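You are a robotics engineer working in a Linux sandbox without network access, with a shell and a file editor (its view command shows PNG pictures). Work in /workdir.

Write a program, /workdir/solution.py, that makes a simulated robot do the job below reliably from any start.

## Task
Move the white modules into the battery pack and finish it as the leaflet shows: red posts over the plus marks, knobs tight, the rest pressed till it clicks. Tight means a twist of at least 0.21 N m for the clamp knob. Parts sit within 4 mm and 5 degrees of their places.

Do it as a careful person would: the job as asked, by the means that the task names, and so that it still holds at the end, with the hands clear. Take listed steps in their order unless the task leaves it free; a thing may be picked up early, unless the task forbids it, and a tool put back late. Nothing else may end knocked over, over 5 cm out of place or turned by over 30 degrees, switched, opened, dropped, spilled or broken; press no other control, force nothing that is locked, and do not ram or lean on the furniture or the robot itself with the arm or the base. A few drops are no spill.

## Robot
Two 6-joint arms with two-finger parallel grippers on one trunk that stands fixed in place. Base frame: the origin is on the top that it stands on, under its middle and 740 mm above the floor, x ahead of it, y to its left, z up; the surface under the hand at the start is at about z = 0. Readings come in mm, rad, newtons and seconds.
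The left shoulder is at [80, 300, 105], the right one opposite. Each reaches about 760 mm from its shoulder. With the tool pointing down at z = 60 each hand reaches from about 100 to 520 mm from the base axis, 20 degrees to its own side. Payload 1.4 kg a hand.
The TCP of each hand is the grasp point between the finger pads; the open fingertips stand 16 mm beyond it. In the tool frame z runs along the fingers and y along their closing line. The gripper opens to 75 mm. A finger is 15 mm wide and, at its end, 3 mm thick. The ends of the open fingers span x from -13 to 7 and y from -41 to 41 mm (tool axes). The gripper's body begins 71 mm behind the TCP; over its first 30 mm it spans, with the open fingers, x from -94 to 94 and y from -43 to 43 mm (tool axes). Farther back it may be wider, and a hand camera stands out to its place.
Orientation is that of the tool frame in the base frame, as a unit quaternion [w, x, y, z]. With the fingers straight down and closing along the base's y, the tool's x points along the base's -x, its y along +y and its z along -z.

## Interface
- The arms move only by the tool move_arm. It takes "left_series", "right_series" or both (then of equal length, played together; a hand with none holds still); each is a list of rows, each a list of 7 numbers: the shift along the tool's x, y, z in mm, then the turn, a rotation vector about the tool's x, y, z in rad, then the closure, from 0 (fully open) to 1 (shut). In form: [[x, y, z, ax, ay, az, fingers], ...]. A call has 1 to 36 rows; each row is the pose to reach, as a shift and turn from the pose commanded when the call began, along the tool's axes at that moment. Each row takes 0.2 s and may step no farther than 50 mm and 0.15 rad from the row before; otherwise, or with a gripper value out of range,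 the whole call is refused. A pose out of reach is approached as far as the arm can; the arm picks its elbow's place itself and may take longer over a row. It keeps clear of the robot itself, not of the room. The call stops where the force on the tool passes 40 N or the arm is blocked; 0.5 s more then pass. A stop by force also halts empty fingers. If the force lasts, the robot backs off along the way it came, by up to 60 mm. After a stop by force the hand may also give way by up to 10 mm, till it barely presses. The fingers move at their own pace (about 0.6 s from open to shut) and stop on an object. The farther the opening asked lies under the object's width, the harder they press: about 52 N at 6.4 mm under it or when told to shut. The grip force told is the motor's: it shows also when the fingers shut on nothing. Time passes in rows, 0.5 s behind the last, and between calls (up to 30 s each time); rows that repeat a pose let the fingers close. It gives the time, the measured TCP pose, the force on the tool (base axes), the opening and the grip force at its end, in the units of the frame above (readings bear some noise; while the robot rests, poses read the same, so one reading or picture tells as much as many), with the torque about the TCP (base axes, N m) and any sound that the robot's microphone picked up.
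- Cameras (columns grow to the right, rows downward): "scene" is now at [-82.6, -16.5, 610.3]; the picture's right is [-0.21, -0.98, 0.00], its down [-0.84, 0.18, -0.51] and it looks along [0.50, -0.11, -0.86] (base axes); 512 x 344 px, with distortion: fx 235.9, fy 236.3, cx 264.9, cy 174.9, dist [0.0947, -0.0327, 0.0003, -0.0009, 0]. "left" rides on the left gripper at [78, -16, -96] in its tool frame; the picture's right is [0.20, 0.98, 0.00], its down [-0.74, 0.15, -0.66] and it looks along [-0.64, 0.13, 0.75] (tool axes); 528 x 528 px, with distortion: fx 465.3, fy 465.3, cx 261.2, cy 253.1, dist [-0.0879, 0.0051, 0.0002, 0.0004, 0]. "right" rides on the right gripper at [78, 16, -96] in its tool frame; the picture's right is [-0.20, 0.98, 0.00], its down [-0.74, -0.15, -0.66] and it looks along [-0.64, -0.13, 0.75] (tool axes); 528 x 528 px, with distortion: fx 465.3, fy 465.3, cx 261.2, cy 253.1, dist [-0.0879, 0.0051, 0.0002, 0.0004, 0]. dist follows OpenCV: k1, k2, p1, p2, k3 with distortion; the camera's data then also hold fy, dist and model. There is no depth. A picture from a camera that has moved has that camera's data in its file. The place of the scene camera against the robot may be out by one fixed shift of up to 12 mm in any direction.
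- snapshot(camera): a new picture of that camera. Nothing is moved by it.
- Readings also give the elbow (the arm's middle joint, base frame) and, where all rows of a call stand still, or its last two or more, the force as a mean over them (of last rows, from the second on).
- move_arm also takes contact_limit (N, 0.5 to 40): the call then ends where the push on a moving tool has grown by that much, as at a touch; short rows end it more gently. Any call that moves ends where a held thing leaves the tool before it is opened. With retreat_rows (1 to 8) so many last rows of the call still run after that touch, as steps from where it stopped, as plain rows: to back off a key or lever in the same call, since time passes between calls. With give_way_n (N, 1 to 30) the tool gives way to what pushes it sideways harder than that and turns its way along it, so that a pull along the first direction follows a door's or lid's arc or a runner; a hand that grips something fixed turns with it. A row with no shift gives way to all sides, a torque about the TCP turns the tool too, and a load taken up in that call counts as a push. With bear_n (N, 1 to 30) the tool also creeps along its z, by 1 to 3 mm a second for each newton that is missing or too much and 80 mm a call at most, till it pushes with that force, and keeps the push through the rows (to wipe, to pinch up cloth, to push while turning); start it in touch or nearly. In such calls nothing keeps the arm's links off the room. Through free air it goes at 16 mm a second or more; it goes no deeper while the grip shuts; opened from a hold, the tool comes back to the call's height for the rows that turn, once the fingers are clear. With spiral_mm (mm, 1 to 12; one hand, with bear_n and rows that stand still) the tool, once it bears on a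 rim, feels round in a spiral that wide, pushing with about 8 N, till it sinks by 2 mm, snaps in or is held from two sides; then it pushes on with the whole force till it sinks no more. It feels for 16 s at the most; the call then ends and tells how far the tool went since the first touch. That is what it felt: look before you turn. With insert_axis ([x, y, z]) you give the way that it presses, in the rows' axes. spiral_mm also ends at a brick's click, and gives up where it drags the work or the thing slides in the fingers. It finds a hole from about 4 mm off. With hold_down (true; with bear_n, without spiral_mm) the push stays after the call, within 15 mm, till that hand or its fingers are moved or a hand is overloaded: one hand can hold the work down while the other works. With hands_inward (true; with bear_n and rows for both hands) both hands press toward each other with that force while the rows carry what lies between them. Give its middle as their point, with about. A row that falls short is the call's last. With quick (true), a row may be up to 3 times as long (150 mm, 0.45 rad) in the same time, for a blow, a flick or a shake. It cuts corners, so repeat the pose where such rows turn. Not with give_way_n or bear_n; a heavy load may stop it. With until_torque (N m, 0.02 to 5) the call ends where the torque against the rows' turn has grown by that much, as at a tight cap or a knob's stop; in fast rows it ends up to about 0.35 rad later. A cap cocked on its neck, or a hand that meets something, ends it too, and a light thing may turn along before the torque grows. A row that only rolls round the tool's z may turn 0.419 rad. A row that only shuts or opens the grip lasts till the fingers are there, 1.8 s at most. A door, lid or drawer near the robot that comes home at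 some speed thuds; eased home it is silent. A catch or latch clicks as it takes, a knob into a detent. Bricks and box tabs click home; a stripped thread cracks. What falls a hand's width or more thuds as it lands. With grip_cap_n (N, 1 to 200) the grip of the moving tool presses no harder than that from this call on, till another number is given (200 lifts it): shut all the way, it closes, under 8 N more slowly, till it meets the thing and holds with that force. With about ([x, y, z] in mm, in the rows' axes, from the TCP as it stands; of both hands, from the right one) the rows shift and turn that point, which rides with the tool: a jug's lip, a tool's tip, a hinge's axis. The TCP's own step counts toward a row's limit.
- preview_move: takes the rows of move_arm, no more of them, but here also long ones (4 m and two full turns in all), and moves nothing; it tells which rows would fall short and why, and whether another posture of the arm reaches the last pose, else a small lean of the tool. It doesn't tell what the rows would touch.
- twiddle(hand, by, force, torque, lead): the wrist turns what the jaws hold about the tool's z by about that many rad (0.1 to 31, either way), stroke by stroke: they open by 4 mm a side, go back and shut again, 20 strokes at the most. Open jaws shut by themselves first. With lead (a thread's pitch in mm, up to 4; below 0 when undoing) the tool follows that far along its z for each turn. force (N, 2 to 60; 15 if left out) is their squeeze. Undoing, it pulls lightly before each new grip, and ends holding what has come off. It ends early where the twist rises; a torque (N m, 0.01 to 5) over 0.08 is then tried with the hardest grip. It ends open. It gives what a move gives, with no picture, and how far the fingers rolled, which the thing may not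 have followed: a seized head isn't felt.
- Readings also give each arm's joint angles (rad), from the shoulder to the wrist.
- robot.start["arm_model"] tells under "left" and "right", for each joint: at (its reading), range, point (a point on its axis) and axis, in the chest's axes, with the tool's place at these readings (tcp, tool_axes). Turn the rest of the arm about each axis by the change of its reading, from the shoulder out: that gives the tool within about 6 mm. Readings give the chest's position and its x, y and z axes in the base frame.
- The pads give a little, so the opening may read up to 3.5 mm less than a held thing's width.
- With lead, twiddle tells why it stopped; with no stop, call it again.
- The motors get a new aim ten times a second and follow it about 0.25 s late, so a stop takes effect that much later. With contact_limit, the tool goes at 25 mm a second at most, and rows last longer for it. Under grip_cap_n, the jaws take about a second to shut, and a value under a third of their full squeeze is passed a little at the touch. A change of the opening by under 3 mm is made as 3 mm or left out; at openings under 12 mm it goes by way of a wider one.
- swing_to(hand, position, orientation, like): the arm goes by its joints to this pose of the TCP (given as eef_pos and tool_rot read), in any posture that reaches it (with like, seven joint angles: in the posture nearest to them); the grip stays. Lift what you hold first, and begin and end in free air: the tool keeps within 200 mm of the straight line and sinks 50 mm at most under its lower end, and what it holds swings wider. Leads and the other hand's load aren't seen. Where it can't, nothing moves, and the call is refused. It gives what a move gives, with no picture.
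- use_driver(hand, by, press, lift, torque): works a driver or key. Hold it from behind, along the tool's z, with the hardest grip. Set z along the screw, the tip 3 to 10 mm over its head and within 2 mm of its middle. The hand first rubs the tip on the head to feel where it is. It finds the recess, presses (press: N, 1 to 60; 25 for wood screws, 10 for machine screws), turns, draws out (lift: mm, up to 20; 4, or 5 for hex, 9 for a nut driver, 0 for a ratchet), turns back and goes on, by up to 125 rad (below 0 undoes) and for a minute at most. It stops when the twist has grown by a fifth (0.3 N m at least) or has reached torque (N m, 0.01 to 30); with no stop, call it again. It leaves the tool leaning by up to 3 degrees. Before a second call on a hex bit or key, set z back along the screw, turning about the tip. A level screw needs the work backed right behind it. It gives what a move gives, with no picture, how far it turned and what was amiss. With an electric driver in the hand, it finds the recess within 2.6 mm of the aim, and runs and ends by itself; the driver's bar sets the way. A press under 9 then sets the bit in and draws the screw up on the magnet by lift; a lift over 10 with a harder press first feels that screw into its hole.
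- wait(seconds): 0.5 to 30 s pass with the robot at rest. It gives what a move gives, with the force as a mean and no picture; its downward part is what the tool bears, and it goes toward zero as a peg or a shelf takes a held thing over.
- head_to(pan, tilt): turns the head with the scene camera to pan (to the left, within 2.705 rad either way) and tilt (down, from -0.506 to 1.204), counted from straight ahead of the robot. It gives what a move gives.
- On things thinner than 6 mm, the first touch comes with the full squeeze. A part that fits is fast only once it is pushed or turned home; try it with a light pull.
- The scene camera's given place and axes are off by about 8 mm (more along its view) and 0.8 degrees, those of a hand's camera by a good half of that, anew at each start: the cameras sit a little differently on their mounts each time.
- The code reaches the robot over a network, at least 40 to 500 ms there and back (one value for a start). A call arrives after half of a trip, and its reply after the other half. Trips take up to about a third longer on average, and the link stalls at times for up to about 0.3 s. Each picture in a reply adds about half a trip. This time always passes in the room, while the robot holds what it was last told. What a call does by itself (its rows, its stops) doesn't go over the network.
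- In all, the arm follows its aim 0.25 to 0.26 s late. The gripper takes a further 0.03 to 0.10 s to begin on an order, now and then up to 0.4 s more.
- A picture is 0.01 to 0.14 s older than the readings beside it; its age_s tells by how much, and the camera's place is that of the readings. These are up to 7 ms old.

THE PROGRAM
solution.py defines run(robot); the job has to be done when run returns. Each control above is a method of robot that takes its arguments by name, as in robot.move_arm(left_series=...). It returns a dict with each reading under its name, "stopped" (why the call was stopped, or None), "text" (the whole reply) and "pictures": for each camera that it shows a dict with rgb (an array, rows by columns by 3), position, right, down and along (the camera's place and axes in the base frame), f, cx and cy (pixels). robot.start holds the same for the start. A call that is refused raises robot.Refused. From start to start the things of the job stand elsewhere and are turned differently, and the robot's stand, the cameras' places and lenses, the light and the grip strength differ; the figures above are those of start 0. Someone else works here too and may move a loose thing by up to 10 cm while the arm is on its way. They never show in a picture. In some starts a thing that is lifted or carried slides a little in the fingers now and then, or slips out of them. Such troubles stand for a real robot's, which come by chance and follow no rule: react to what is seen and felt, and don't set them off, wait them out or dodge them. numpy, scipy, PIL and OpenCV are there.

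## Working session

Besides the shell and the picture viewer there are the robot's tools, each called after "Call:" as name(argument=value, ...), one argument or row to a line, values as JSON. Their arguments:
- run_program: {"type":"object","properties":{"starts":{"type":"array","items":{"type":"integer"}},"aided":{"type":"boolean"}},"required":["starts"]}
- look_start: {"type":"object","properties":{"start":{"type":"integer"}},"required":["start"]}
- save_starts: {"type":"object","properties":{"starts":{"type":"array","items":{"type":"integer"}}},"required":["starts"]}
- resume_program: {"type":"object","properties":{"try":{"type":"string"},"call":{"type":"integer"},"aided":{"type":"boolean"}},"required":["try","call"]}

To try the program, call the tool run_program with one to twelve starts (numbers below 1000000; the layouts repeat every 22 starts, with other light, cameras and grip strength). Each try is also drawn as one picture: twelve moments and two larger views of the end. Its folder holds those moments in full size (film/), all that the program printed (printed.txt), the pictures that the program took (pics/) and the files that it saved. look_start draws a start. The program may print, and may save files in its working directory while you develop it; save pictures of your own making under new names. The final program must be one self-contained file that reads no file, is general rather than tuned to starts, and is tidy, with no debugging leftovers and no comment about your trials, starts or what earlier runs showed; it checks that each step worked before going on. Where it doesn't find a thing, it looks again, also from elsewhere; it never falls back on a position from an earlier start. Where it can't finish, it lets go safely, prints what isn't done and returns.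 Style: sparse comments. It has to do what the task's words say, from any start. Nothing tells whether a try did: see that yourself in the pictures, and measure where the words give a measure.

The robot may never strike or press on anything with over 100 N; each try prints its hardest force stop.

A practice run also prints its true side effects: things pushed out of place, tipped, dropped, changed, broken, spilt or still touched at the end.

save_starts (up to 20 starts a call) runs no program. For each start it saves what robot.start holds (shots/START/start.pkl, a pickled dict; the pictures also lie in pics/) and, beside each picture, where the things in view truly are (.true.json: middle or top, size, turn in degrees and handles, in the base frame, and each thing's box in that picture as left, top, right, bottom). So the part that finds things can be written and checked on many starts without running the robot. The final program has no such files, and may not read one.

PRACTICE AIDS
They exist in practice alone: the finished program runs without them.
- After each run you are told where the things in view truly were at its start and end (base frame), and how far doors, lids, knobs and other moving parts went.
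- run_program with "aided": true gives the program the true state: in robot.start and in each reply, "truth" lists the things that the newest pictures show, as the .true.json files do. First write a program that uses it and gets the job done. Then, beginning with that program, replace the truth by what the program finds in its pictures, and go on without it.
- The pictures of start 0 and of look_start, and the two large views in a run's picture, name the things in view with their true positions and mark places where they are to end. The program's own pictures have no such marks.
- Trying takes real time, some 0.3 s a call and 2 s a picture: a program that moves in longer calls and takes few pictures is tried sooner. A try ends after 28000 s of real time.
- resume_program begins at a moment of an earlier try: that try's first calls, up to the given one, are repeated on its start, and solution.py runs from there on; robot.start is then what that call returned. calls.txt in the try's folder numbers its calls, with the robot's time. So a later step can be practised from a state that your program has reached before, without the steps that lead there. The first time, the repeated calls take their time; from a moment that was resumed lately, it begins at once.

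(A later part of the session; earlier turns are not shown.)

```bash
cd /workdir && cat src/f_find.py src/g_arm.py
```

```text
# Finding things in a picture by their colours.

def rests_period(kind, rest):
    return kind.period if abs(rest[2, 2]) > 0.9 else 2 * math.pi


class Finder:
    def __init__(self, world, ground, eye, view):
        self.ground, self.eye, self.view = ground, eye, view
        self.lifts = {FRAME: (14, 0) if world.all(REST) else (14,), SPACER: (6, 0)}
        self.cell = 1 if eye == "scene" else 3
        columns, rows = np.meshgrid(np.arange(0, view.w, self.cell), np.arange(0, view.h, self.cell))
        self.uv = np.stack([columns, rows], -1).astype(np.float32)
        self.rays = view.rays(self.uv).reshape(-1, 3)
        self.camera = world.camera(eye)[0]
        self.near = np.zeros(columns.shape, np.float32)
        self.known = np.full(columns.shape, -1)
        self.cover(world.scene(eye))

    def cover(self, scene):
        near, colour, which = (v.reshape(self.near.shape) for v in cast(self.rays, self.camera, scene))
        hit = (which >= 0) & (near > self.near)
        self.near[hit], self.known[hit] = near[hit], colour[hit]

    def seeds(self, kind, most):
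        """Middles of the patches of a kind's colour that nothing known accounts for."""
        view, level = self.view, apply(kind.rests[0], kind.anchor)[2]
        ground = view.on_level(self.camera, self.uv, level)
        depth = (ground - self.camera[:3, 3]) @ self.camera[:3, 2]
        usable = self.ground.holds(ground) & (depth < (1200 if self.eye == "scene" else 620))
        taken = cv2.dilate((self.known >= 0).astype(np.uint8), np.ones((3, 3), np.uint8)) > 0
        like = (view.like(kind.colour) * view.valid)[::self.cell, ::self.cell] * usable * ~taken
        patch = min(kind.shape.radius * 0.35, 40) if kind not in (CHASSIS, MODULE) else 12
        size = patch * view.f[0] / np.median(depth[usable]) / self.cell if usable.any() else 1
        around = cv2.GaussianBlur(view.like(kind.colour)[::self.cell, ::self.cell].copy(), (0, 0), 3 * max(size, 1))
        like = cv2.GaussianBlur(like, (0, 0), max(size, 1)) - around * (kind.shape.radius < 60)
        reach = 2 * int(max(size, 1.5)) + 1
        rows, columns = np.nonzero((like >= cv2.dilate(like, np.ones((reach, reach), np.uint8))) & (like > 0.1))
        order = np.argsort(-like[rows, columns])[:most]
        return ground[rows[order], columns[order]]

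    def match(self, kind, poses, slide):
        """The best of these poses, each shifted in the picture by up to slide (mm): its score and the pose."""
        view, camera, shape = self.view, self.camera, kind.shape
        into = inv(camera)
        middle = apply(into @ poses[0], shape.middle)
        corners = np.vstack([apply(into @ T, shape.hull) for T in poses])
        if corners[:, 2].min() < 40:
            return -1.0, poses[0]
        uv = view.project(corners)
        step = max(shape.radius * view.f[0] / middle[2] / (30 if shape.radius > 100 else 17), 0.7)
        pad = int(slide * view.f[0] / middle[2] / step) + 1
        low, count = uv.min(0) - (3 + pad) * step, np.minimum(np.ptp(uv, axis=0) / step, 150).astype(int) + 7 + 2 * pad
        grid = low + step * np.stack(np.meshgrid(np.arange(count[0]), np.arange(count[1])), -1)
        hidden = lookup(self.near, grid / self.cell)
        shown = lookup(view.valid, grid) * (hidden < 1 / (middle[2] + 0.2 * shape.radius))
        table = lookup(view.like("table"), grid)
        inside = {c: shown * ((lookup(view.like(c), grid) if c != ANY else 0.7 - 0.7 * table) * 1.3 - 0.3 - 0.7 * table)
                  for c in np.unique(shape.colours)}
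        main = np.bincount(shape.colours, [np.prod(np.sort(np.ptp(s.corners, axis=0))[1:]) for s in shape.solids]).argmax()
        around = shown * (hidden == 0) * (table - (lookup(view.like(main), grid) if main != ANY else 0))
        inner = grid[pad:-pad, pad:-pad]
        rays, best = view.rays(inner).reshape(-1, 3), (-1.0, poses[0])
        for T in poses:
            M = inv(T) @ camera
            near, solid = (v.reshape(inner.shape[:2]) for v in shape.cast(M[:3, 3], rays @ M[:3, :3].T))
            body = near > 0
            ring = (cv2.dilate(body.astype(np.uint8), np.ones((5, 5), np.uint8)) > 0) & ~body
            total, weights = 0.0, 1e-6
            for evidence, mask in [(around, ring)] + [(inside[c], body & (shape.colours[solid] == c)) for c in inside]:
                if mask.any():
                    weight = math.sqrt(mask.sum())
                    total = total + cv2.matchTemplate(evidence.astype(np.float32), mask.astype(np.float32), cv2.TM_CCORR) / weight
                    weights += weight
            if body.any() and total.max() / weights > best[0]:
                shift = (np.array(np.unravel_index(total.argmax(), total.shape))[::-1] - pad) * step
                centre = apply(T, shape.middle)
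                there = view.on_level(camera, view.project(apply(into, centre)) + shift, centre[2])
                best = (float(total.max() / weights), shifted(T, there - centre))
        return best

    def guess(self, kind, seed, rest):
        period = rests_period(kind, rest)
        stride = min(0.3, 14 / kind.shape.radius)
        yaws = np.linspace(0, period, math.ceil(period / stride), endpoint=False)
        anchor, eye = apply(rest, kind.anchor), self.camera[:3, 3]
        seed = eye + (seed - eye) * (anchor[2] - eye[2]) / (seed[2] - eye[2])
        poses = [flat(*seed[:2], yaw) @ pose((-anchor[0], -anchor[1], 0)) @ rest for yaw in yaws]
        score, T = self.match(kind, poses, 20 if kind in (CHASSIS, MODULE) else 0.7 * kind.shape.radius)
        if score > 0.1:
            centre = pose(apply(T, kind.shape.middle) * (1, 1, 0))
            turns = np.linspace(-1, 1, 7) * min(stride, period / 2) if period > 0.1 else [0]
            score, T = self.match(kind, [centre @ flat(0, 0, a) @ inv(centre) @ T for a in turns], 0.12 * kind.shape.radius)
        return score, T

    def leaflet(self):
        """The leaflet's pose by its lower edge: paper behind it, table before it and beside its ends."""
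        def strip(x0, x1, y0, y1):
            return np.array([(x, y, 0) for x in np.linspace(x0, x1, 9) for y in (y0, y1)])

        view, into = self.view, inv(self.camera)
        taken = cv2.dilate((self.known >= 0).astype(np.float32), np.ones((3, 3), np.uint8))
        paper, table = view.like("paper") * view.valid * (1 - taken), np.maximum(view.like("table") * view.valid, 0.7 * taken)
        parts = ((paper, strip(-200, 200, 5, 14)), (table, strip(-200, 200, -14, -7)), (table, strip(224, 250, -4, 12)),
                 (table, strip(-250, -224, -4, 12)), (paper, strip(170, 200, 5, 14)), (paper, strip(-200, -170, 5, 14)),
                 (1 - table, strip(-190, 190, 50, 110)))
        places = np.stack(np.meshgrid(np.arange(330, 740, 4), np.arange(-520, 521, 8), 0), -1).reshape(-1, 1, 3)
        best = (0.0, None)
        for yaw in np.arange(-0.5, 0.51, 0.04) - math.pi / 2:
            score, left = np.ones(len(places)), np.arange(len(places))
            for evidence, points in parts:
                uv = view.project(apply(into, places[left] + points @ rz(yaw).T))
                score[left] *= 0.15 + 0.85 * lookup(evidence, uv).mean(1)
                left = left[score[left] > max(best[0], 0.02)]
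            if len(left):
                k = left[score[left].argmax()]
                best = (float(score[k]), flat(*places[k, 0, :2], yaw))
        return best

    def guesses(self, kind, least, fallen):
        if kind is LEAFLET:
            found = [self.leaflet()] if self.eye == "scene" else []
        else:
            rests = [shifted(rest, (0, 0, lift)) for rest in kind.rests for lift in self.lifts.get(kind, (0,))]
            found = [self.guess(kind, seed, rest) for seed in self.seeds(kind, 6 + kind.count) for rest in rests + kind.falls * fallen]
        return [guess for guess in found if guess[0] > least]


class Ground:
    """Where the table has been seen, in cells of 10 mm."""

    def __init__(self):
        self.points = np.stack(np.meshgrid(np.arange(-150, 851, 10.0), np.arange(-950, 951, 10.0), 0.0), -1)[:, :, 0]
        self.table = np.zeros(self.points.shape[:2], bool)
        self.bare, self.outline = self.table.copy(), self.table.astype(np.uint8)

    def under(self, scene):
        mask = np.zeros(self.table.shape, np.uint8)
        for shape, T in scene:
            for solid in shape.solids if shape is TRUNK else [shape]:
                cells = (apply(T, solid.corners) - self.points[0, 0])[:, :2] / 10
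                cv2.fillConvexPoly(mask, cv2.convexHull(np.round(cells).astype(np.int32)), 1)
        return mask

    def note(self, view, camera, scene):
        Q = apply(inv(camera), self.points)
        bare = (Q[..., 2] > 50) & (Q[..., 2] < 1200) & (lookup(view.like("table") * view.valid, view.project(Q)) > 0.6)
        self.bare |= bare
        self.table |= bare | (cv2.dilate(self.under(scene), np.ones((3, 3), np.uint8)) > 0)
        cells = cv2.findNonZero(cv2.morphologyEx(self.table.astype(np.uint8), cv2.MORPH_OPEN, np.ones((5, 5), np.uint8)))
        if cells is not None:
            cv2.fillConvexPoly(self.outline, cv2.convexHull(cells), 1)

    def holds(self, P):
        return lookup(cv2.erode(self.outline, np.ones((3, 3), np.uint8)), (P - self.points[0, 0])[..., :2] / 10) > 0

    def near(self, point, reach):
        return np.exp(-np.sum((self.points - point)[..., :2] ** 2, axis=-1) / reach ** 2)

    def room(self, obstacles):
        free = cv2.morphologyEx(self.table.astype(np.uint8), cv2.MORPH_CLOSE, np.ones((2, 2), np.uint8)) & ~self.under(obstacles)
        return 10 * cv2.distanceTransform(free, cv2.DIST_L2, 5)

    def unexplained(self, scene):
        """For each cell, how much table about it has neither been seen bare nor lies by something known."""
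        known = cv2.dilate(self.under(scene), np.ones((3, 3), np.uint8))
        open_cells = cv2.erode(self.outline, np.ones((5, 5), np.uint8)) & ~known & ~self.bare
        return cv2.GaussianBlur(open_cells.astype(np.float32), (0, 0), 3)


LARGE = (CHASSIS, FRAME, MODULE, FULL_RACK)
SEARCH_ORDER = ((CHASSIS,), (FRAME, MODULE, FULL_RACK), (LEAFLET,), (LINK, PLUG, MONITOR, KNOB), (STAND,), (SPACER, RED_CAP, BLACK_CAP))


class Eyes:
    def __init__(self, robot, world):
        self.robot, self.world, self.ground = robot, world, Ground()
        self.tables, self.leads = {eye: [] for eye in world.at}, []
        self.last_seen, self.lost = {}, set()

    def view_of(self, eye, picture):
        colour, share = table_colour(picture["rgb"])
        if share > 0.12:
            self.tables[eye].append(colour)
        view = View(picture, np.median(self.tables[eye], axis=0) if self.tables[eye] else colour)
        self.world.aim(eye, view)
        return view

    def take(self, eye):
        return self.view_of(eye, self.robot.snapshot(camera=eye)["pictures"][eye])

    def lose(self, thing):
        if thing in self.world.things:
            self.world.remove(thing)
        self.last_seen[thing.kind] = thing.T[:3, 3]
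        self.lost.add(thing.kind)
        self.ground.bare &= self.ground.near(thing.T[:3, 3], 170) < 0.37

    def lacks(self, kind):
        if kind in (FULL_RACK, SPACER) and bool(self.world.all(RACK)) != (kind is SPACER):
            return False
        return len(self.world.all(kind)) < kind.count

    def missing(self):
        return [kind for group in SEARCH_ORDER for kind in group if self.lacks(kind)]

    def shown(self, eye, view, thing):
        """The share of a thing that should show in a picture, and how much of that shows bare table instead."""
        camera, T = self.world.camera(eye)[0], self.world.where(thing)
        Q = apply(inv(camera) @ T, thing.shape.hull)
        uv = view.project(Q)
        if Q[:, 2].max() < 30 or np.any(uv.max(0) < 0) or np.any(uv.min(0) > (view.w, view.h)):
            return 0.0, 0.0
        low, high = np.maximum(uv.min(0), -300), np.minimum(uv.max(0), 830)
        uv = np.stack(np.meshgrid(*np.linspace(low, high, 22).T), -1).reshape(-1, 2)
        uv = uv[cast(view.rays(uv), camera, [(thing.shape, T)])[2] == 0]
        if not len(uv):
            return 0.0, 0.0
        free = (cast(view.rays(uv), camera, self.world.scene(eye))[2] == self.world.things.index(thing)) * lookup(view.valid, uv)
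        return float(free.mean()), float(free @ lookup(view.like("table"), uv) / (free.sum() + 1))

    def in_range(self, eye, things, farthest):
        camera, order = self.world.camera(eye)[0], []
        for thing in things:
            x, y, z = apply(inv(camera) @ self.world.where(thing), thing.shape.middle)
            if z < farthest + thing.shape.radius and max(abs(x), abs(y)) < (1.15 if eye == "scene" else 0.6) * z + 1.3 * thing.shape.radius:
                order.append(thing)
        return sorted(order, key=lambda t: KINDS.index(t.kind))

    def track(self, eye, view, things, farthest=520):
        """Fits the things that are in range; gives those that fit."""
        return [t for t in self.in_range(eye, things, farthest) if self.world.fit(eye, view, t)]

    def look(self, eye, view=None):
        """Takes in a picture: known things are fitted, those that have gone are dropped, missing ones are sought."""
        view, world = view or self.take(eye), self.world
        farthest = 520 if eye in HANDS else 1100
        known = [t for t in world.things if t.kind is not LEAFLET and not t.hand]
        fitted = self.track(eye, view, known, farthest)
        for thing in self.in_range(eye, known, farthest):
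            if thing not in fitted and thing.loose:
                share, bare = self.shown(eye, view, thing)
                if share > 0.5 and bare > 0.55:
                    self.lose(thing)
        self.ground.note(view, world.camera(eye)[0], [(t.shape, t.T) for t in world.things if not t.hand])
        return fitted + self.discover(eye, view)

    def discover(self, eye, view):
        finder, found = Finder(self.world, self.ground, eye, view) if self.missing() else None, []
        for group in SEARCH_ORDER:
            guesses = [(*guess, kind) for kind in group if self.lacks(kind) for guess in finder.guesses(kind, 0.15, kind in self.lost)]
            for score, T, kind in sorted(guesses, key=lambda guess: -guess[0]):
                if self.lacks(kind) and (kind is LEAFLET or self.is_vacant(kind, T)):
                    plain = score > 0.25 if eye in HANDS or kind is LEAFLET else score > 0.42 and kind in LARGE
                    new = self.confirm(eye, view, kind, T) if plain else []
                    if new:
                        finder.cover([(thing.shape, thing.T) for thing in new])
                    elif kind is not LEAFLET:
                        self.leads.append((kind, T, score))
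                    found += new
        return found

    def is_vacant(self, kind, T, overlap=10.0, without=None):
        others = [(t.shape, t.T) for t in self.world.things if not t.hand and t.kind is not LEAFLET and t is not without]
        centre = apply(T, kind.shape.middle)[None]
        return all(gap_between(kind.shape, T, shape, at, 1) > -overlap and shape.distance(apply(inv(at), centre), 1) > 0
                   for shape, at in others + [(TRUNK, np.eye(4))])

    def confirm(self, eye, view, kind, T):
        """Adds a thing where its edges bear the guess out, with what belongs to it."""
        world = self.world
        thing = world.add(kind, T, LYING if kind in (MONITOR, PLUG) or T[2, 2] < 0.9 else ON_TABLE)
        thing.fallen = all(T[2, :3] @ rest[2, :3] < 0.95 for rest in kind.rests)
        if kind is LEAFLET:
            return [thing]
        least, shows = 0.5 if eye in HANDS else 0.35, self.shown(eye, view, thing)[0] > (0.4 if kind in LARGE else 0.6)
        if not shows or not world.fit(eye, view, thing, spread(3, 3), least) or not self.is_vacant(kind, thing.T, 4.5, thing):
            world.remove(thing)
            return []
        like, tight = world.place(thing), spread((1, 1, 0.1), (0.2, 0.2, 0.7))
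        if kind is FULL_RACK:
            spacers = [world.add(SPACER, thing.T @ slot, tight, like) for slot in SLOTS]
            rack = world.add(RACK, thing.T, tight, world.place(thing))
            world.remove(thing)
            return spacers + [rack]
        if kind is FRAME and not world.all(REST):
            return [thing, world.add(REST, shifted(thing.T, (0, 0, -14)), 3 * tight, like)]
        return [thing]


# Driving an arm: its joints are soft and stick, so each is led by what it is expected to trail.

STIFFNESS = np.array([80.0, 80.0, 80.0, 10.0, 10.0, 10.0])
LEAD = np.array([0.0, 0.0, 0.0, 0.6, 0.6, 0.5])
AIM_NOISE = spread(0.55, 0.115)
FULL_GAP = 75.0


class Trouble(Exception):
    pass


class NoWay(Trouble):
    pass


class Slip(Trouble):
    pass


class Lag:
    """Learns how far each joint rests short of its command, by its load and the way it moved last."""

    def __init__(self):
        self.x = np.zeros((6, 6))
        self.x[:, 2] = np.array([0.45, 0.9, 1.1, 1.35, 1.05, 0.75]) * DEG
        self.x[1:3, 3] = 0.02 * DEG
        sd = np.column_stack([np.full(6, 0.25), 3 / STIFFNESS, [0.15, 0.35, 0.35, 0.35, 0.3, 0.25], 3 / STIFFNESS,
                              np.full(6, 0.1), np.full(6, 0.08)]) * DEG
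        self.local = sd[:, 4:]
        self.P = np.array([np.diag(row ** 2) for row in sd])
        self.at = np.zeros(6)

    @staticmethod
    def terms(weight, way):
        return np.column_stack([np.ones(6), weight, way, way * np.abs(weight), np.ones(6), way])

    def expected(self, weight, way):
        return np.sum(self.x * self.terms(weight, way), axis=1)

    def learn(self, q, weight, way, lag, noise):
        keep, self.at = math.exp(-np.abs(q - self.at).max() / 0.6 - 0.02), q
        fade = np.array([1, 1, 1, 1, keep, keep])
        self.x *= fade
        self.P *= np.outer(fade, fade)
        self.P[:, [4, 5], [4, 5]] += self.local ** 2 * (1 - keep ** 2)
        for j in np.flatnonzero(way):
            h = self.terms(weight, way)[j]
            gain, miss = self.P[j] @ h, lag[j] - h @ self.x[j]
            variance = h @ gain + noise[j]
            variance *= max(1.0, abs(miss) / (2 * math.sqrt(variance)))
            self.x[j] += gain * miss / variance
            self.P[j] -= np.outer(gain, gain) / variance


def eased(count):
    t = np.arange(1, count + 1) / count
    return t * t * (3 - 2 * t)


def ways_along(path):
    """The way in which each joint is to be led in each row of a path, and how far it goes after its last turn."""
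    way, extreme, turn, ways = np.zeros(6), path[0], path[0], []
    for q in list(path[2:]) + [path[-1]]:
        moved = q - extreme
        turning = (np.abs(moved) > 0.06 * DEG) & (np.sign(moved) != way)
        way, turn = np.where(turning, np.sign(moved), way), np.where(turning, extreme, turn)
        extreme = np.where(moved * way > 0, q, extreme)
        ways.append(way)
    return np.array(ways), np.where(turn == path[0], np.inf, np.abs(extreme - turn))


class Arm:
    def __init__(self, robot, world, hand):
        self.robot, self.world, self.hand = robot, world, hand
        self.posture, self.lag = world.arms[hand], Lag()
        self.closure, self.push, self.push_at = 0.0, 0.0, np.zeros(3)
        self.sounds, self.other, self.adrift = [], None, False
        self.read(robot.start)
        self.command = self.reading

    def read(self, reply):
        self.reading = pose(reply[self.hand + "_eef_pos"], from_quat(reply[self.hand + "_tool_rot"]))
        self.posture.q = ik(self.hand, self.reading)[0]
        self.posture.gap = float(reply[self.hand + "_finger_gap"])
        self.torque = np.array(reply[self.hand + "_torque"], float)

    def call(self, name, **arguments):
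        reply = getattr(self.robot, name)(**arguments)
        self.read(reply)
        self.other.read(reply)
        if reply.get("heard"):
            self.sounds.append(str(reply["heard"]))
        for arm in (self, self.other) if reply.get("stopped") else ():
            arm.command, arm.adrift = arm.reading, True
        return reply

    def heard(self, *words):
        return any(word in sound for sound in self.sounds for word in words)

    @property
    def tool(self):
        return self.world.tool(self.hand)

    def anchor(self):
        """Makes the commanded pose a known one; a stop of either arm leaves it unknown."""
        self.push, self.posture.push = 0.0, np.zeros(6)
        T = fk(self.hand, self.led(self.posture.q, np.zeros(6), 0.0)[0])
        self.adrift = True
        with contextlib.suppress(self.robot.Refused):
            if not self.call("swing_to", hand=self.hand, position=T[:3, 3].tolist(), orientation=to_quat(T[:3, :3]),
                             like=joints_as_read(self.hand, self.posture.q))["stopped"]:
                self.command, self.adrift = T, False

    def led(self, q, way, push):
        """The command under which the joints rest at q, pushing down with that force."""
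        frames = chain(self.hand, q)
        own, weight = own_weight(frames), self.posture.weight(frames)
        exerted = torque_of(frames, apply(frames[-1], self.push_at), np.array([0, 0, -push]))
        return q + self.lag.expected(weight, way) + (exerted + own - weight) / STIFFNESS, weight, exerted

    def send(self, commands, **limits):
        """Gives True where one of the limits has ended the move."""
        poses = [self.command]
        for target in commands:
            T = fk(self.hand, within_limits(target, 0.005))
            parts = int(max(np.linalg.norm(T[:3, 3] - poses[-1][:3, 3]) / 46, angle_between(T, poses[-1]) / 0.135)) + 1
            poses += [blend(poses[-1], T, k / parts) for k in range(1, parts + 1)]
        for first in range(1, len(poses), 36):
            steps = [inv(self.command) @ T for T in poses[first:first + 36]]
            rows = [[*D[:3, 3].tolist(), *rotvec(D[:3, :3]).tolist(), self.closure] for D in steps]
            reply = self.call("move_arm", **{self.hand + "_series": rows}, **limits)
            if reply["stopped"] or any("out of reach" in key for key in reply):
                self.command = self.reading
                self.anchor()
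            else:
                self.command = poses[first:first + 36][-1]
            if reply["stopped"] and limits:
                return True
            if reply["stopped"]:
                raise (Slip if "left the tool" in reply["stopped"] else Trouble)(reply["stopped"].split(";")[0])
        return False

    def follow(self, path, push=0.0, touching=False, **limits):
        """Takes the joints through a path of readings, while the downward push goes over to that force."""
        if self.adrift and not self.push:
            self.anchor()
        count = max(len(path), math.ceil(abs(push - self.push) / 4))
        path = np.array([self.posture.q] + list(path) + [path[-1]] * (count - len(path) + 2))
        pushes = self.push + (push - self.push) * np.minimum(np.arange(1, len(path)) / count, 1)
        ways, run = ways_along(path)
        commands = [self.led(q, way, force)[0] + LEAD * step
                    for q, way, force, step in zip(path[1:], ways, pushes, np.diff(path, axis=0))]
        resting, weight, exerted = self.led(path[-1], np.zeros(6), push)
        touching = touching or push or self.push
        self.push, self.posture.push = push, exerted
        if self.send(commands + ([] if push else [resting]), **limits):
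            return True
        self.posture.way = np.where(ways[-1] != 0, ways[-1], self.posture.way)
        if not touching:
            if np.linalg.norm(fk(self.hand, path[-1])[:3, 3] - self.reading[:3, 3]) > 22:
                self.relax()
                raise Trouble(f"the {self.hand} arm is held up")
            LAGS.append((self.hand, self.posture.held and (self.posture.held.kind.name, apply(self.posture.held.T, self.posture.held.shape.middle)), path[-1], self.posture.q, ways[-1], run, self.led(path[-1], ways[-1], 0)[0], len(path))) #dbg
            inverse = np.linalg.pinv(jacobian(chain(self.hand, path[-1])))
            lag = self.lag.expected(weight, ways[-1]) + path[-1] - self.posture.q
            self.lag.learn(path[-1], weight, ways[-1] * (run > 0.5 * DEG), lag, inverse ** 2 @ AIM_NOISE ** 2 + (0.05 * DEG) ** 2)
        return False

    def joints_for(self, T):
        return self.world.joints_for(self.hand, T, self.posture.way)

    def line(self, A, B, step=20.0):
        count = math.ceil(1.5 * max(np.linalg.norm(B[:3, 3] - A[:3, 3]) / step, angle_between(A, B) / 0.08))
        return [self.joints_for(blend(A, B, s)) for s in eased(max(count, 3))]

    def move(self, T, step=20.0, **how):
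        return self.follow(self.line(self.tool, T, step), **how)

    def miss(self, T, points):
        """How far points that ride with the tool are from their places at pose T; height counts for less."""
        return float(np.linalg.norm((apply(self.tool, points) - apply(T, points)) * (1, 1, 0.5), axis=1).max())

    def settle(self, T, points, within, tries=5):
        for attempt in range(tries):
            if self.miss(T, points) < within * (1 + 0.15 * attempt):
                break
            self.move(T, 10)
        return self.miss(T, points)

    def relax(self):
        self.follow([self.posture.q], touching=True)

    def holds(self, width):
        return self.closure == 1 and -5 < self.posture.gap - width < 4.5

    def grip(self, gap):
        self.closure = float(np.clip(1 - gap / FULL_GAP, 0, 1))
        self.call("move_arm", **{self.hand + "_series": [[0.0] * 6 + [self.closure]]})
```

```bash
cd /workdir && cat src/e_world.py src/a_base.py
```

```text
# What is believed about the arms' errors, the cameras and the things: one Kalman filter.

TOLD_MOUNT = {"left": pose((78.3, -16.15, -95.4), rot((-0.5997, -0.4876, 1.3035))),
              "right": pose((78.1, 16.2, -97.9), rot((-0.5147, -0.6328, 1.6893)))}
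OFFSET, FLEX, PLAY, BASE, SLACK, MOUNT = (slice(6 * k, 6 * k + 6) for k in range(6))
ARM_MEAN = np.concatenate([np.zeros(6), np.array([0, 0.04, -0.04, 0.42, 0.55, 0]) * DEG,
                           np.array([-0.18, -0.05, 0, -0.07, -0.13, -0.09]) * DEG, spread((0, 0, -1.3), (0, -1, 0)), np.zeros(12)])
ARM_SD = np.concatenate([np.array([0.7, 0.7, 0.7, 2.4, 1.6, 3.2]) * DEG, np.array([0, 0.05, 0.06, 0.15, 0.15, 0]) * DEG,
                         np.full(6, 0.06 * DEG), spread((9, 4, 2.5), (0.4, 0.5, 0)), spread(0.35, 0.09), spread(3.5, 0.3)])
ON_TABLE = spread((60, 60, 0.15), (0.1, 0.1, 15))
LYING = spread((60, 60, 0.8), (2.5, 2.5, 15))


class Thing:
    def __init__(self, kind, T, at):
        self.kind, self.shape, self.T, self.at = kind, kind.shape, T, at
        self.hand, self.width = None, 0.0
        self.loose, self.setbacks, self.fallen = kind.mass > 0, 0, False

    def __repr__(self):
        return self.kind.name


class Posture:
    """An arm as it is read: its joints, the way each moved last, the finger gap and the force that it exerts."""

    def __init__(self, hand):
        self.hand, self.q, self.way, self.gap, self.push = hand, np.zeros(6), np.zeros(6), 75.0, np.zeros(6)
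        self.held = None
        self.seen_at = None

    def weight(self, frames):
        torque = own_weight(frames)
        if self.held:
            centre = apply(frames[-1] @ self.held.T, self.held.shape.middle)
            torque = torque + torque_of(frames, centre, np.array([0, 0, -9.81 * self.held.kind.mass]))
        return torque


class World:
    def __init__(self):
        self.arms = {hand: Posture(hand) for hand in HANDS}
        self.at = {"left": slice(0, 36), "right": slice(36, 72), "scene": slice(72, 78)}
        self.x = np.concatenate([ARM_MEAN, ARM_MEAN, np.zeros(6)])
        self.x[self.at["right"]][MOUNT][2] = 2.5
        self.P = np.diag(np.concatenate([ARM_SD, ARM_SD, spread(10, 0.7)]) ** 2)
        self.head, self.things, self.spare = None, [], []
        self.rng = np.random.default_rng(0)

    def all(self, kind):
        return [thing for thing in self.things if thing.kind is kind]

    def add(self, kind, T, sd, like=None):
        if not self.spare:
            self.spare.append(slice(len(self.P), len(self.P) + 6))
            self.P = np.pad(self.P, (0, 6))
        thing = Thing(kind, T, self.spare.pop())
        self.things.append(thing)
        self.define(thing, T, sd, like)
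        return thing

    def remove(self, thing):
        self.things.remove(thing)
        self.spare.append(thing.at)

    def define(self, thing, T, sd, like=None):
        """Sets a thing's pose anew; like, a pose and its derivatives, is what it stands or hangs on."""
        thing.T = T
        J = np.zeros((6, len(self.P)))
        if like is not None:
            J[:, :like[1].shape[1]] = lever(T[:3, 3] - like[0][:3, 3]) @ like[1]
        JP = J @ self.P
        self.P[thing.at], self.P[:, thing.at] = JP, JP.T
        self.P[thing.at, thing.at] = JP @ J.T + np.diag(sd ** 2)

    def loosen(self, at, sd, arm=np.zeros(3)):
        self.P[at, at] += lever(arm) @ np.diag(sd ** 2) @ lever(arm).T

    def attach(self, thing, hand, grasp):
        """Hands a thing over to the fingers, which centre it and square it up as they shut."""
        (T, JT), (W, JW) = self.tool(hand, True), self.place(thing)
        kept = np.array([1, 0, 1, 0, 1, 0])
        off = kept * difference(inv(T) @ W @ grasp.T, np.eye(4))
        J = kept[:, None] * (both_turned(T).T @ (lever(T[:3, 3] - W[:3, 3]) @ JW - JT))
        thing.hand, thing.width, thing.setbacks, self.arms[hand].held = hand, grasp.width, 0, thing
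        self.define(thing, nudged(np.eye(4), off) @ inv(grasp.T), np.zeros(6), (np.eye(4), J))
        self.loosen(thing.at, spread((0.6, 0.4, 0.6), (0.7, 1.5, 0.7)), thing.T[:3, 3])

    def detach(self, thing, T, sd, like):
        self.arms[thing.hand].held, thing.hand = None, None
        self.define(thing, T, sd, like)

    def arm_pose(self, hand, q, way, derivatives=False):
        x, arm = self.x[self.at[hand]], self.arms[hand]
        weight = arm.weight(chain(hand, q)) - arm.push
        frames = chain(hand, q + x[OFFSET] + x[FLEX] * weight + x[PLAY] * way)
        foot = pose(arm_foot(hand))
        base = nudged(foot, x[BASE]) @ inv(foot)
        T = nudged(base @ frames[-1], x[SLACK])
        if not derivatives:
            return T
        J, joints = np.zeros((6, len(self.P))), both_turned(base) @ jacobian(frames)
        J[:, self.at[hand]][:, :30] = np.hstack([joints, joints * weight, joints * way, lever(T[:3, 3] - foot[:3, 3]), np.eye(6)])
        return T, J

    def tool(self, hand, derivatives=False):
        return self.arm_pose(hand, self.arms[hand].q, self.arms[hand].way, derivatives)

    def joints_for(self, hand, T, way):
        """The readings at which the tool truly stands at T."""
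        q = within_limits(self.rough_joints(hand, T)[0])
        for _ in range(2):
            q = reach(hand, T @ inv(self.arm_pose(hand, q, way)) @ fk(hand, q))
        return q

    def rough_joints(self, hand, tools):
        """Roughly the readings for one or many poses of the tool, and how far they stay inside the arm's limits."""
        x, foot = self.x[self.at[hand]], pose(arm_foot(hand))
        return ik(hand, foot @ inv(nudged(foot, x[BASE])) @ tools, x[OFFSET])

    def links(self, hand, q):
        return chain(hand, q + self.x[self.at[hand]][OFFSET])

    def riding(self, hand, local, at):
        T, J = self.tool(hand, True)
        J = lever(T[:3, :3] @ local[:3, 3]) @ J
        J[:, at] += both_turned(T)
        return T @ local, J

    def mount(self, hand):
        return nudged(TOLD_MOUNT[hand], self.x[self.at[hand]][MOUNT])

    def camera(self, eye):
        if eye in HANDS:
            return self.riding(eye, self.mount(eye), slice(self.at[eye].stop - 6, self.at[eye].stop))
        J = np.zeros((6, len(self.P)))
        J[:, self.at[eye]] = np.eye(6)
        return nudged(self.head, self.x[self.at[eye]]), J

    def place(self, thing):
        if thing.hand:
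            return self.riding(thing.hand, thing.T, thing.at)
        J = np.zeros((6, len(self.P)))
        J[:, thing.at] = np.eye(6)
        return thing.T, J

    def where(self, thing):
        return self.tool(thing.hand) @ thing.T if thing.hand else thing.T

    def robot_parts(self, eye=None):
        parts = [(TRUNK, np.eye(4))]
        for hand, arm in self.arms.items():
            parts.append((gripper_shape(round(arm.gap, 1)), self.tool(hand)))
            if hand != eye:
                parts += list(zip(LINKS, self.links(hand, arm.q)))
        return parts

    def scene(self, eye):
        return [(thing.shape, self.where(thing)) for thing in self.things] + self.robot_parts(eye)

    def aim(self, eye, view):
        """Takes in where a camera stood for a picture."""
        if eye in HANDS:
            arm = self.arms[eye]
            arm.q = ik(eye, view.told @ inv(TOLD_MOUNT[eye]))[0]
            moved = 9.0 if arm.seen_at is None else np.abs(arm.q - arm.seen_at).max()
            keep, arm.seen_at = math.exp(-moved / 0.5 - 0.1 * (moved > 0.002)), arm.q
            at = slice(self.at[eye].start + SLACK.start, self.at[eye].start + SLACK.stop)
            self.x[at] *= keep
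            self.P[at] *= keep
            self.P[:, at] *= keep
            self.loosen(at, ARM_SD[SLACK] * math.sqrt(1 - keep ** 2))
        else:
            if self.head is not None:
                self.loosen(self.at[eye], spread(8, 0.7) * angle_between(self.head, view.told))
            self.head = view.told

    def state(self):
        return self.x.copy(), [thing.T for thing in self.things]

    def set_state(self, state, change=None):
        self.x = state[0].copy() if change is None else state[0] + change[:len(self.x)]
        for thing, T in zip(self.things, state[1]):
            thing.T = T if change is None else nudged(T, change[thing.at])

    def relative(self, eye, thing):
        """The pose of a thing (None: the eye's own gripper) in a camera's frame, and its derivatives."""
        C, JC = self.camera(eye)
        T, JT = self.place(thing) if thing else self.tool(eye, True)
        return C, inv(C) @ T, both_turned(C).T @ (JT - lever(T[:3, 3] - C[:3, 3]) @ JC)

    def sweep(self, view, edges, M, S):
        """The best change of pose M, of covariance S, by the colours beside the edges."""
        Q = apply(M, edges.points)
        values, vectors = np.linalg.eigh(S)
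        L = vectors * np.sqrt(np.maximum(values, 0))
        moves = L[:3].T + np.cross(L[3:].T, (Q - M[:3, 3])[:, None])
        B = (moves[..., :2] - moves[..., 2:] * (Q[:, :2] / Q[:, 2:])[:, None]) * view.f / Q[:, None, 2:]
        values, vectors = np.linalg.eigh(np.einsum("nji,nki->jk", B, B) / len(B))
        pixels = np.sqrt(np.maximum(values, 1e-9))
        if pixels.max() < 1.8 or edges.telling.sum() < 6:
            return np.zeros(6), min(pixels.max(), 6.0)
        B = np.einsum("nji,jk->nik", B, vectors).astype(np.float32)
        guesses = self.rng.normal(size=(int(np.clip(20 * np.prod(np.maximum(1, pixels / 2.5)), 150, 5000)), 6)) * 1.3
        guesses[0] = 0
        size = np.clip(0.12 * np.ptp(edges.uv, axis=0).min(), 1.5, 4.5)
        for gap, jitter in ((size, 3.0), (min(size, 3.0), 1.5), (min(size, 2.5), 0.0)):
            uv = edges.uv[:, None].astype(np.float32) + (B @ guesses.T.astype(np.float32)).transpose(0, 2, 1)
            best = guesses[np.argsort(0.004 * np.sum(guesses ** 2, axis=1) - edges.agreement(view, uv, gap))[:20]]
            guesses = np.vstack([best, np.repeat(best, 15, 0) + self.rng.normal(size=(300, 6)) * np.minimum(jitter / pixels, 0.5)])
        return L @ vectors @ best[0], 2.5

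    def fit(self, eye, view, thing, near=None, least=0.36, gate=30.0):
        """Fits a thing's edges in a picture; if the least share of them fits, takes the result in and gives its merit."""
        start, change = self.state(), np.zeros(len(self.P))
        index = self.things.index(thing) if thing else len(self.things) + 1 + (eye == "right") * (1 + len(LINKS))
        floor = np.diag((spread(0.12, 0.08) if eye in HANDS else spread(1.5, 0.8)) ** 2)
        C, M, H = self.relative(eye, thing)
        S = H @ self.P @ H.T + floor
        edges = Edges(view, C, self.scene(eye), index, step=5 if eye in HANDS else 2.5, most=220)
        if len(edges) < 8:
            return None
        searched = S
        if near is not None:
            N = both_turned(C).T @ np.diag(near ** -2.0) @ both_turned(C)
            searched = np.linalg.inv(np.linalg.inv(S) + N)
        offset, doubt = self.sweep(view, edges, M, searched)
        for sigma in (doubt, 1.2, 0.7) if doubt > 1.5 else (1.3, 0.7):
            pull = np.linalg.solve(S, offset)
            change = self.P @ H.T @ pull
            self.set_state(start, change)
            C, M, H = self.relative(eye, thing)
            S, base = H @ self.P @ H.T + floor, H @ change
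            edges = Edges(view, C, self.scene(eye), index, step=3.5 if eye in HANDS else 2, most=500)
            if len(edges) < 8:
                self.set_state(start)
                return None
            edges.search(view, math.ceil(2 * sigma + 1.5))
            offset = base + floor @ pull
            for wide in (1.5, 1, 1):
                moved = nudged(M, offset - base)
                Q, r, w = edges.errors(view, moved, wide * sigma)
                if thing is None:
                    w = w * (edges.points[:, 2] > -42) * edges.telling
                J = edges.jacobian(view, Q, moved[:3, 3])
                weighted = J.T * w * min(1, edges.length / 25) / (0.3 + 0.3 * sigma) ** 2
                A = weighted @ J
                offset = S @ np.linalg.solve(np.eye(6) + A @ S, A @ offset + weighted @ r)
        pull = np.linalg.solve(S, offset)
        faint = min(0.3, (0.4 * edges.telling.sum() + 4) / ((~edges.telling).sum() + 1))
        counted = np.where(edges.telling, 1.0, faint) * (True if thing else edges.points[:, 2] > -42)
        share = float(counted @ w / (counted.sum() + 2))
        self.last_fit = dict(edges=edges, w=w, M=moved, surprise=float(pull @ offset), share=share) #dbg
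        if share < least or pull @ offset > gate:
            self.set_state(start)
            return None
        PH = self.P @ H.T
        self.set_state(start, PH @ pull)
        self.P -= PH @ np.linalg.solve(np.eye(6) + A @ S, A) @ PH.T
        self.P = (self.P + self.P.T) / 2
        return share - 0.004 * pull @ offset
import contextlib
import functools
import math
import numpy as np
import cv2
from scipy.spatial import ConvexHull
from scipy.spatial.transform import Rotation

HANDS = ("left", "right")
SIDE = {"left": 1.0, "right": -1.0}
DEG = math.pi / 180


def rot(v):
    return cv2.Rodrigues(np.asarray(v, float).reshape(3, 1))[0]


def rotvec(R):
    return Rotation.from_matrix(R).as_rotvec()


def rx(a):
    c, s = math.cos(a), math.sin(a)
    return np.array([[1, 0, 0], [0, c, -s], [0, s, c]])


def ry(a):
    c, s = math.cos(a), math.sin(a)
    return np.array([[c, 0, s], [0, 1, 0], [-s, 0, c]])


def rz(a):
    c, s = math.cos(a), math.sin(a)
    return np.array([[c, -s, 0], [s, c, 0], [0, 0, 1]])


def pose(p=(0, 0, 0), R=None):
    T = np.eye(4)
    T[:3, 3] = p
    if R is not None:
        T[:3, :3] = R
    return T


def flat(x, y, yaw, z=0.0):
    return pose((x, y, z), rz(yaw))


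def inv(T):
    return pose(-T[:3, :3].T @ T[:3, 3], T[:3, :3].T)


def apply(T, P):
    return np.asarray(P, float) @ T[:3, :3].T + T[:3, 3]


def shifted(T, d):
    return pose(T[:3, 3] + d, T[:3, :3])


def yaw_of(T):
    return math.atan2(T[1, 0] - T[0, 1], T[0, 0] + T[1, 1])


def wrap(a, period=2 * math.pi):
    return (a + period / 2) % period - period / 2


def unit(v):
    v = np.asarray(v, float)
    return v / (np.linalg.norm(v) + 1e-12)


def angle_between(A, B):
    return math.acos(min(1.0, max(-1.0, (np.trace(A[:3, :3].T @ B[:3, :3]) - 1) / 2)))


def blend(A, B, s):
    return pose(A[:3, 3] + s * (B[:3, 3] - A[:3, 3]), A[:3, :3] @ rot(s * rotvec(A[:3, :3].T @ B[:3, :3])))


def cross_matrix(v):
    return np.array([[0, -v[2], v[1]], [v[2], 0, -v[0]], [-v[1], v[0], 0]])


def nudged(T, d):
    """T shifted by d[:3] and turned about its own origin by d[3:], both in the outer frame's axes."""
    return pose(T[:3, 3] + d[:3], rot(d[3:]) @ T[:3, :3])


def difference(A, B):
    return np.concatenate([A[:3, 3] - B[:3, 3], rotvec(A[:3, :3] @ B[:3, :3].T)])


def lever(r):
    """Carries a shift and turn over to a point r farther on."""
    M = np.eye(6)
    M[:3, 3:] = -cross_matrix(r)
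    return M


def both_turned(R):
    return np.kron(np.eye(2), R[:3, :3])


def spread(shift, turn):
    return np.concatenate([np.broadcast_to(shift, 3), np.broadcast_to(turn, 3) * DEG])


def from_quat(q):
    return Rotation.from_quat([q[1], q[2], q[3], q[0]]).as_matrix()


def to_quat(R):
    x, y, z, w = Rotation.from_matrix(R).as_quat()
    return [float(w), float(x), float(y), float(z)]


# Arm kinematics. Joints: pan, shoulder, elbow, wrist pitch, wrist yaw, roll; signs as for the right arm.

UPPER, FORE, FORE_BEND, WRIST = 264.0, math.hypot(245, 60), math.atan2(60, 245), 74.0
TOOL = np.array([44.0, 0.0, 166.3])
JOINTS = ((2, (0, 0, 105)), (1, (20, 0, 0)), (1, (0, 0, UPPER)), (1, (-60, 0, 245)), (0, (0, 0, WRIST)), (2, (0, 0, 0)))
Q_LOW = np.array([-2.58, -1.535, 0.035, -1.535, -1.535, -2.059])
Q_HIGH = np.array([2.58, 2.059, 3.054, 1.535, 1.535, 2.059])
LEAST_ELBOW = 0.435
LINK_MASSES = ((1, (0, 0, 132), 1.47), (2, (-54, 0, 121), 0.98), (3, (-40, 0, 55), 0.47), (4, (0, 0, 35), 0.4),
               (5, (5, 0, 85), 0.65))


def arm_foot(hand):
    return np.array([60.0, 300.0 * SIDE[hand], 0.0])


def joints_of(hand, read):
    s = -SIDE[hand]
    return np.array([s * read[0], read[1], read[3], read[4], s * (read[5] - math.pi / 2), s * read[6]])


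def joints_as_read(hand, q):
    s = -SIDE[hand]
    return [float(v) for v in (s * q[0], q[1], 0, q[2], q[3], s * q[4] + math.pi / 2, s * q[5])]


def chain(hand, q):
    """The frames of the six joints and of the tool, for one posture or many."""
    frames, T, c, s = [], pose(arm_foot(hand)), np.cos(q), np.sin(q)
    for k, (axis, origin) in enumerate(JOINTS):
        i, j = (axis + 1) % 3, (axis + 2) % 3
        step = np.zeros(c.shape[:-1] + (4, 4)) + pose(origin)
        step[..., i, i] = step[..., j, j] = c[..., k]
        step[..., j, i], step[..., i, j] = s[..., k], -s[..., k]
        T = T @ step
        frames.append(T)
    return frames + [T @ pose(TOOL)]


def fk(hand, q):
    return chain(hand, q)[-1]


def jacobian(frames):
    axes = np.array([F[:3, axis] for F, (axis, _) in zip(frames, JOINTS)])
    return np.hstack([np.cross(axes, frames[-1][:3, 3] - np.array([F[:3, 3] for F in frames[:6]])), axes]).T


def torque_of(frames, point, force):
    """The joint torques (N m) of a force on the tool."""
    return jacobian(frames).T @ np.concatenate([force, np.cross(point - frames[-1][:3, 3], force)]) / 1000


def own_weight(frames):
    J, torque = jacobian(frames), np.zeros(6)
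    for k, centre, mass in LINK_MASSES:
        r, f = apply(frames[k], centre) - frames[-1][:3, 3], -9.81e-3 * mass
        torque[:k + 1] += f * (J[2] + r[1] * J[3] - r[0] * J[4])[:k + 1]
    return torque


def ik(hand, T, offset=0.0):
    """Joint angles, less an offset, for tool poses, and how far (rad) they stay inside the arm's limits."""
    R = T[..., :3, :3]
    x, y, z = np.moveaxis(T[..., :3, 3] - R @ TOOL - arm_foot(hand), -1, 0)
    pan = np.arctan2(y, x)
    c, s = np.cos(pan)[..., None], np.sin(pan)[..., None]
    ahead, aside = c * R[..., 0, :] + s * R[..., 1, :], c * R[..., 1, :] - s * R[..., 0, :]
    pitch = np.arctan2(ahead[..., 2], R[..., 2, 2]) % (2 * math.pi)
    r, h = np.hypot(x, y) - 20 - WRIST * np.sin(pitch), z - 105 - WRIST * np.cos(pitch)
    span = (r * r + h * h - UPPER ** 2 - FORE ** 2) / (2 * UPPER * FORE)
    bend = np.arccos(np.clip(span, -1, 1))
    shoulder = np.arctan2(r, h) - np.arctan2(FORE * np.sin(bend), UPPER + FORE * np.cos(bend))
    elbow = bend + FORE_BEND
    q = np.stack([pan, shoulder, elbow, pitch - shoulder - elbow, -np.arcsin(np.clip(aside[..., 2], -1, 1)),
                  np.arctan2(aside[..., 0], aside[..., 1])], -1) - offset
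    stretch = 0.5 * (bend - 0.3) - np.maximum(span - 1, 0)
    return q, np.minimum(np.minimum(q - Q_LOW, Q_HIGH - q).min(-1), stretch)


def within_limits(q, spare=0.0):
    return np.clip(q, np.where(np.arange(6) == 2, LEAST_ELBOW, Q_LOW) + spare, Q_HIGH - spare)


def reach(hand, T):
    """Joint angles for a tool pose; where it is out of reach, the tool leans so that its fingers still get there."""
    q, weights = ik(hand, T)[0], np.repeat([1.0, 50.0], 3)
    for _ in range(0 if np.array_equal(q, within_limits(q, 0.02)) else 8):
        free, q = np.ones(6, bool), within_limits(q, 0.02)
        frames = chain(hand, q)
        for _ in range(3):
            J = weights[:, None] * jacobian(frames) * free
            step = np.linalg.solve(J.T @ J + 100 * np.eye(6), J.T @ (weights * difference(T, frames[-1])))
            free &= np.abs(within_limits(q + 1e-3 * step, 0.02) - q) > 5e-4 * np.abs(step)
        q = q + np.clip(step, -0.15, 0.15)
    return within_limits(q, 0.02)


def down(yaw, lean=0.0):
    """Tool axes for fingers pointing down, the camera behind them looking toward yaw, the tips leaning that way."""
    return rz(yaw) @ ry(math.pi - lean)
```

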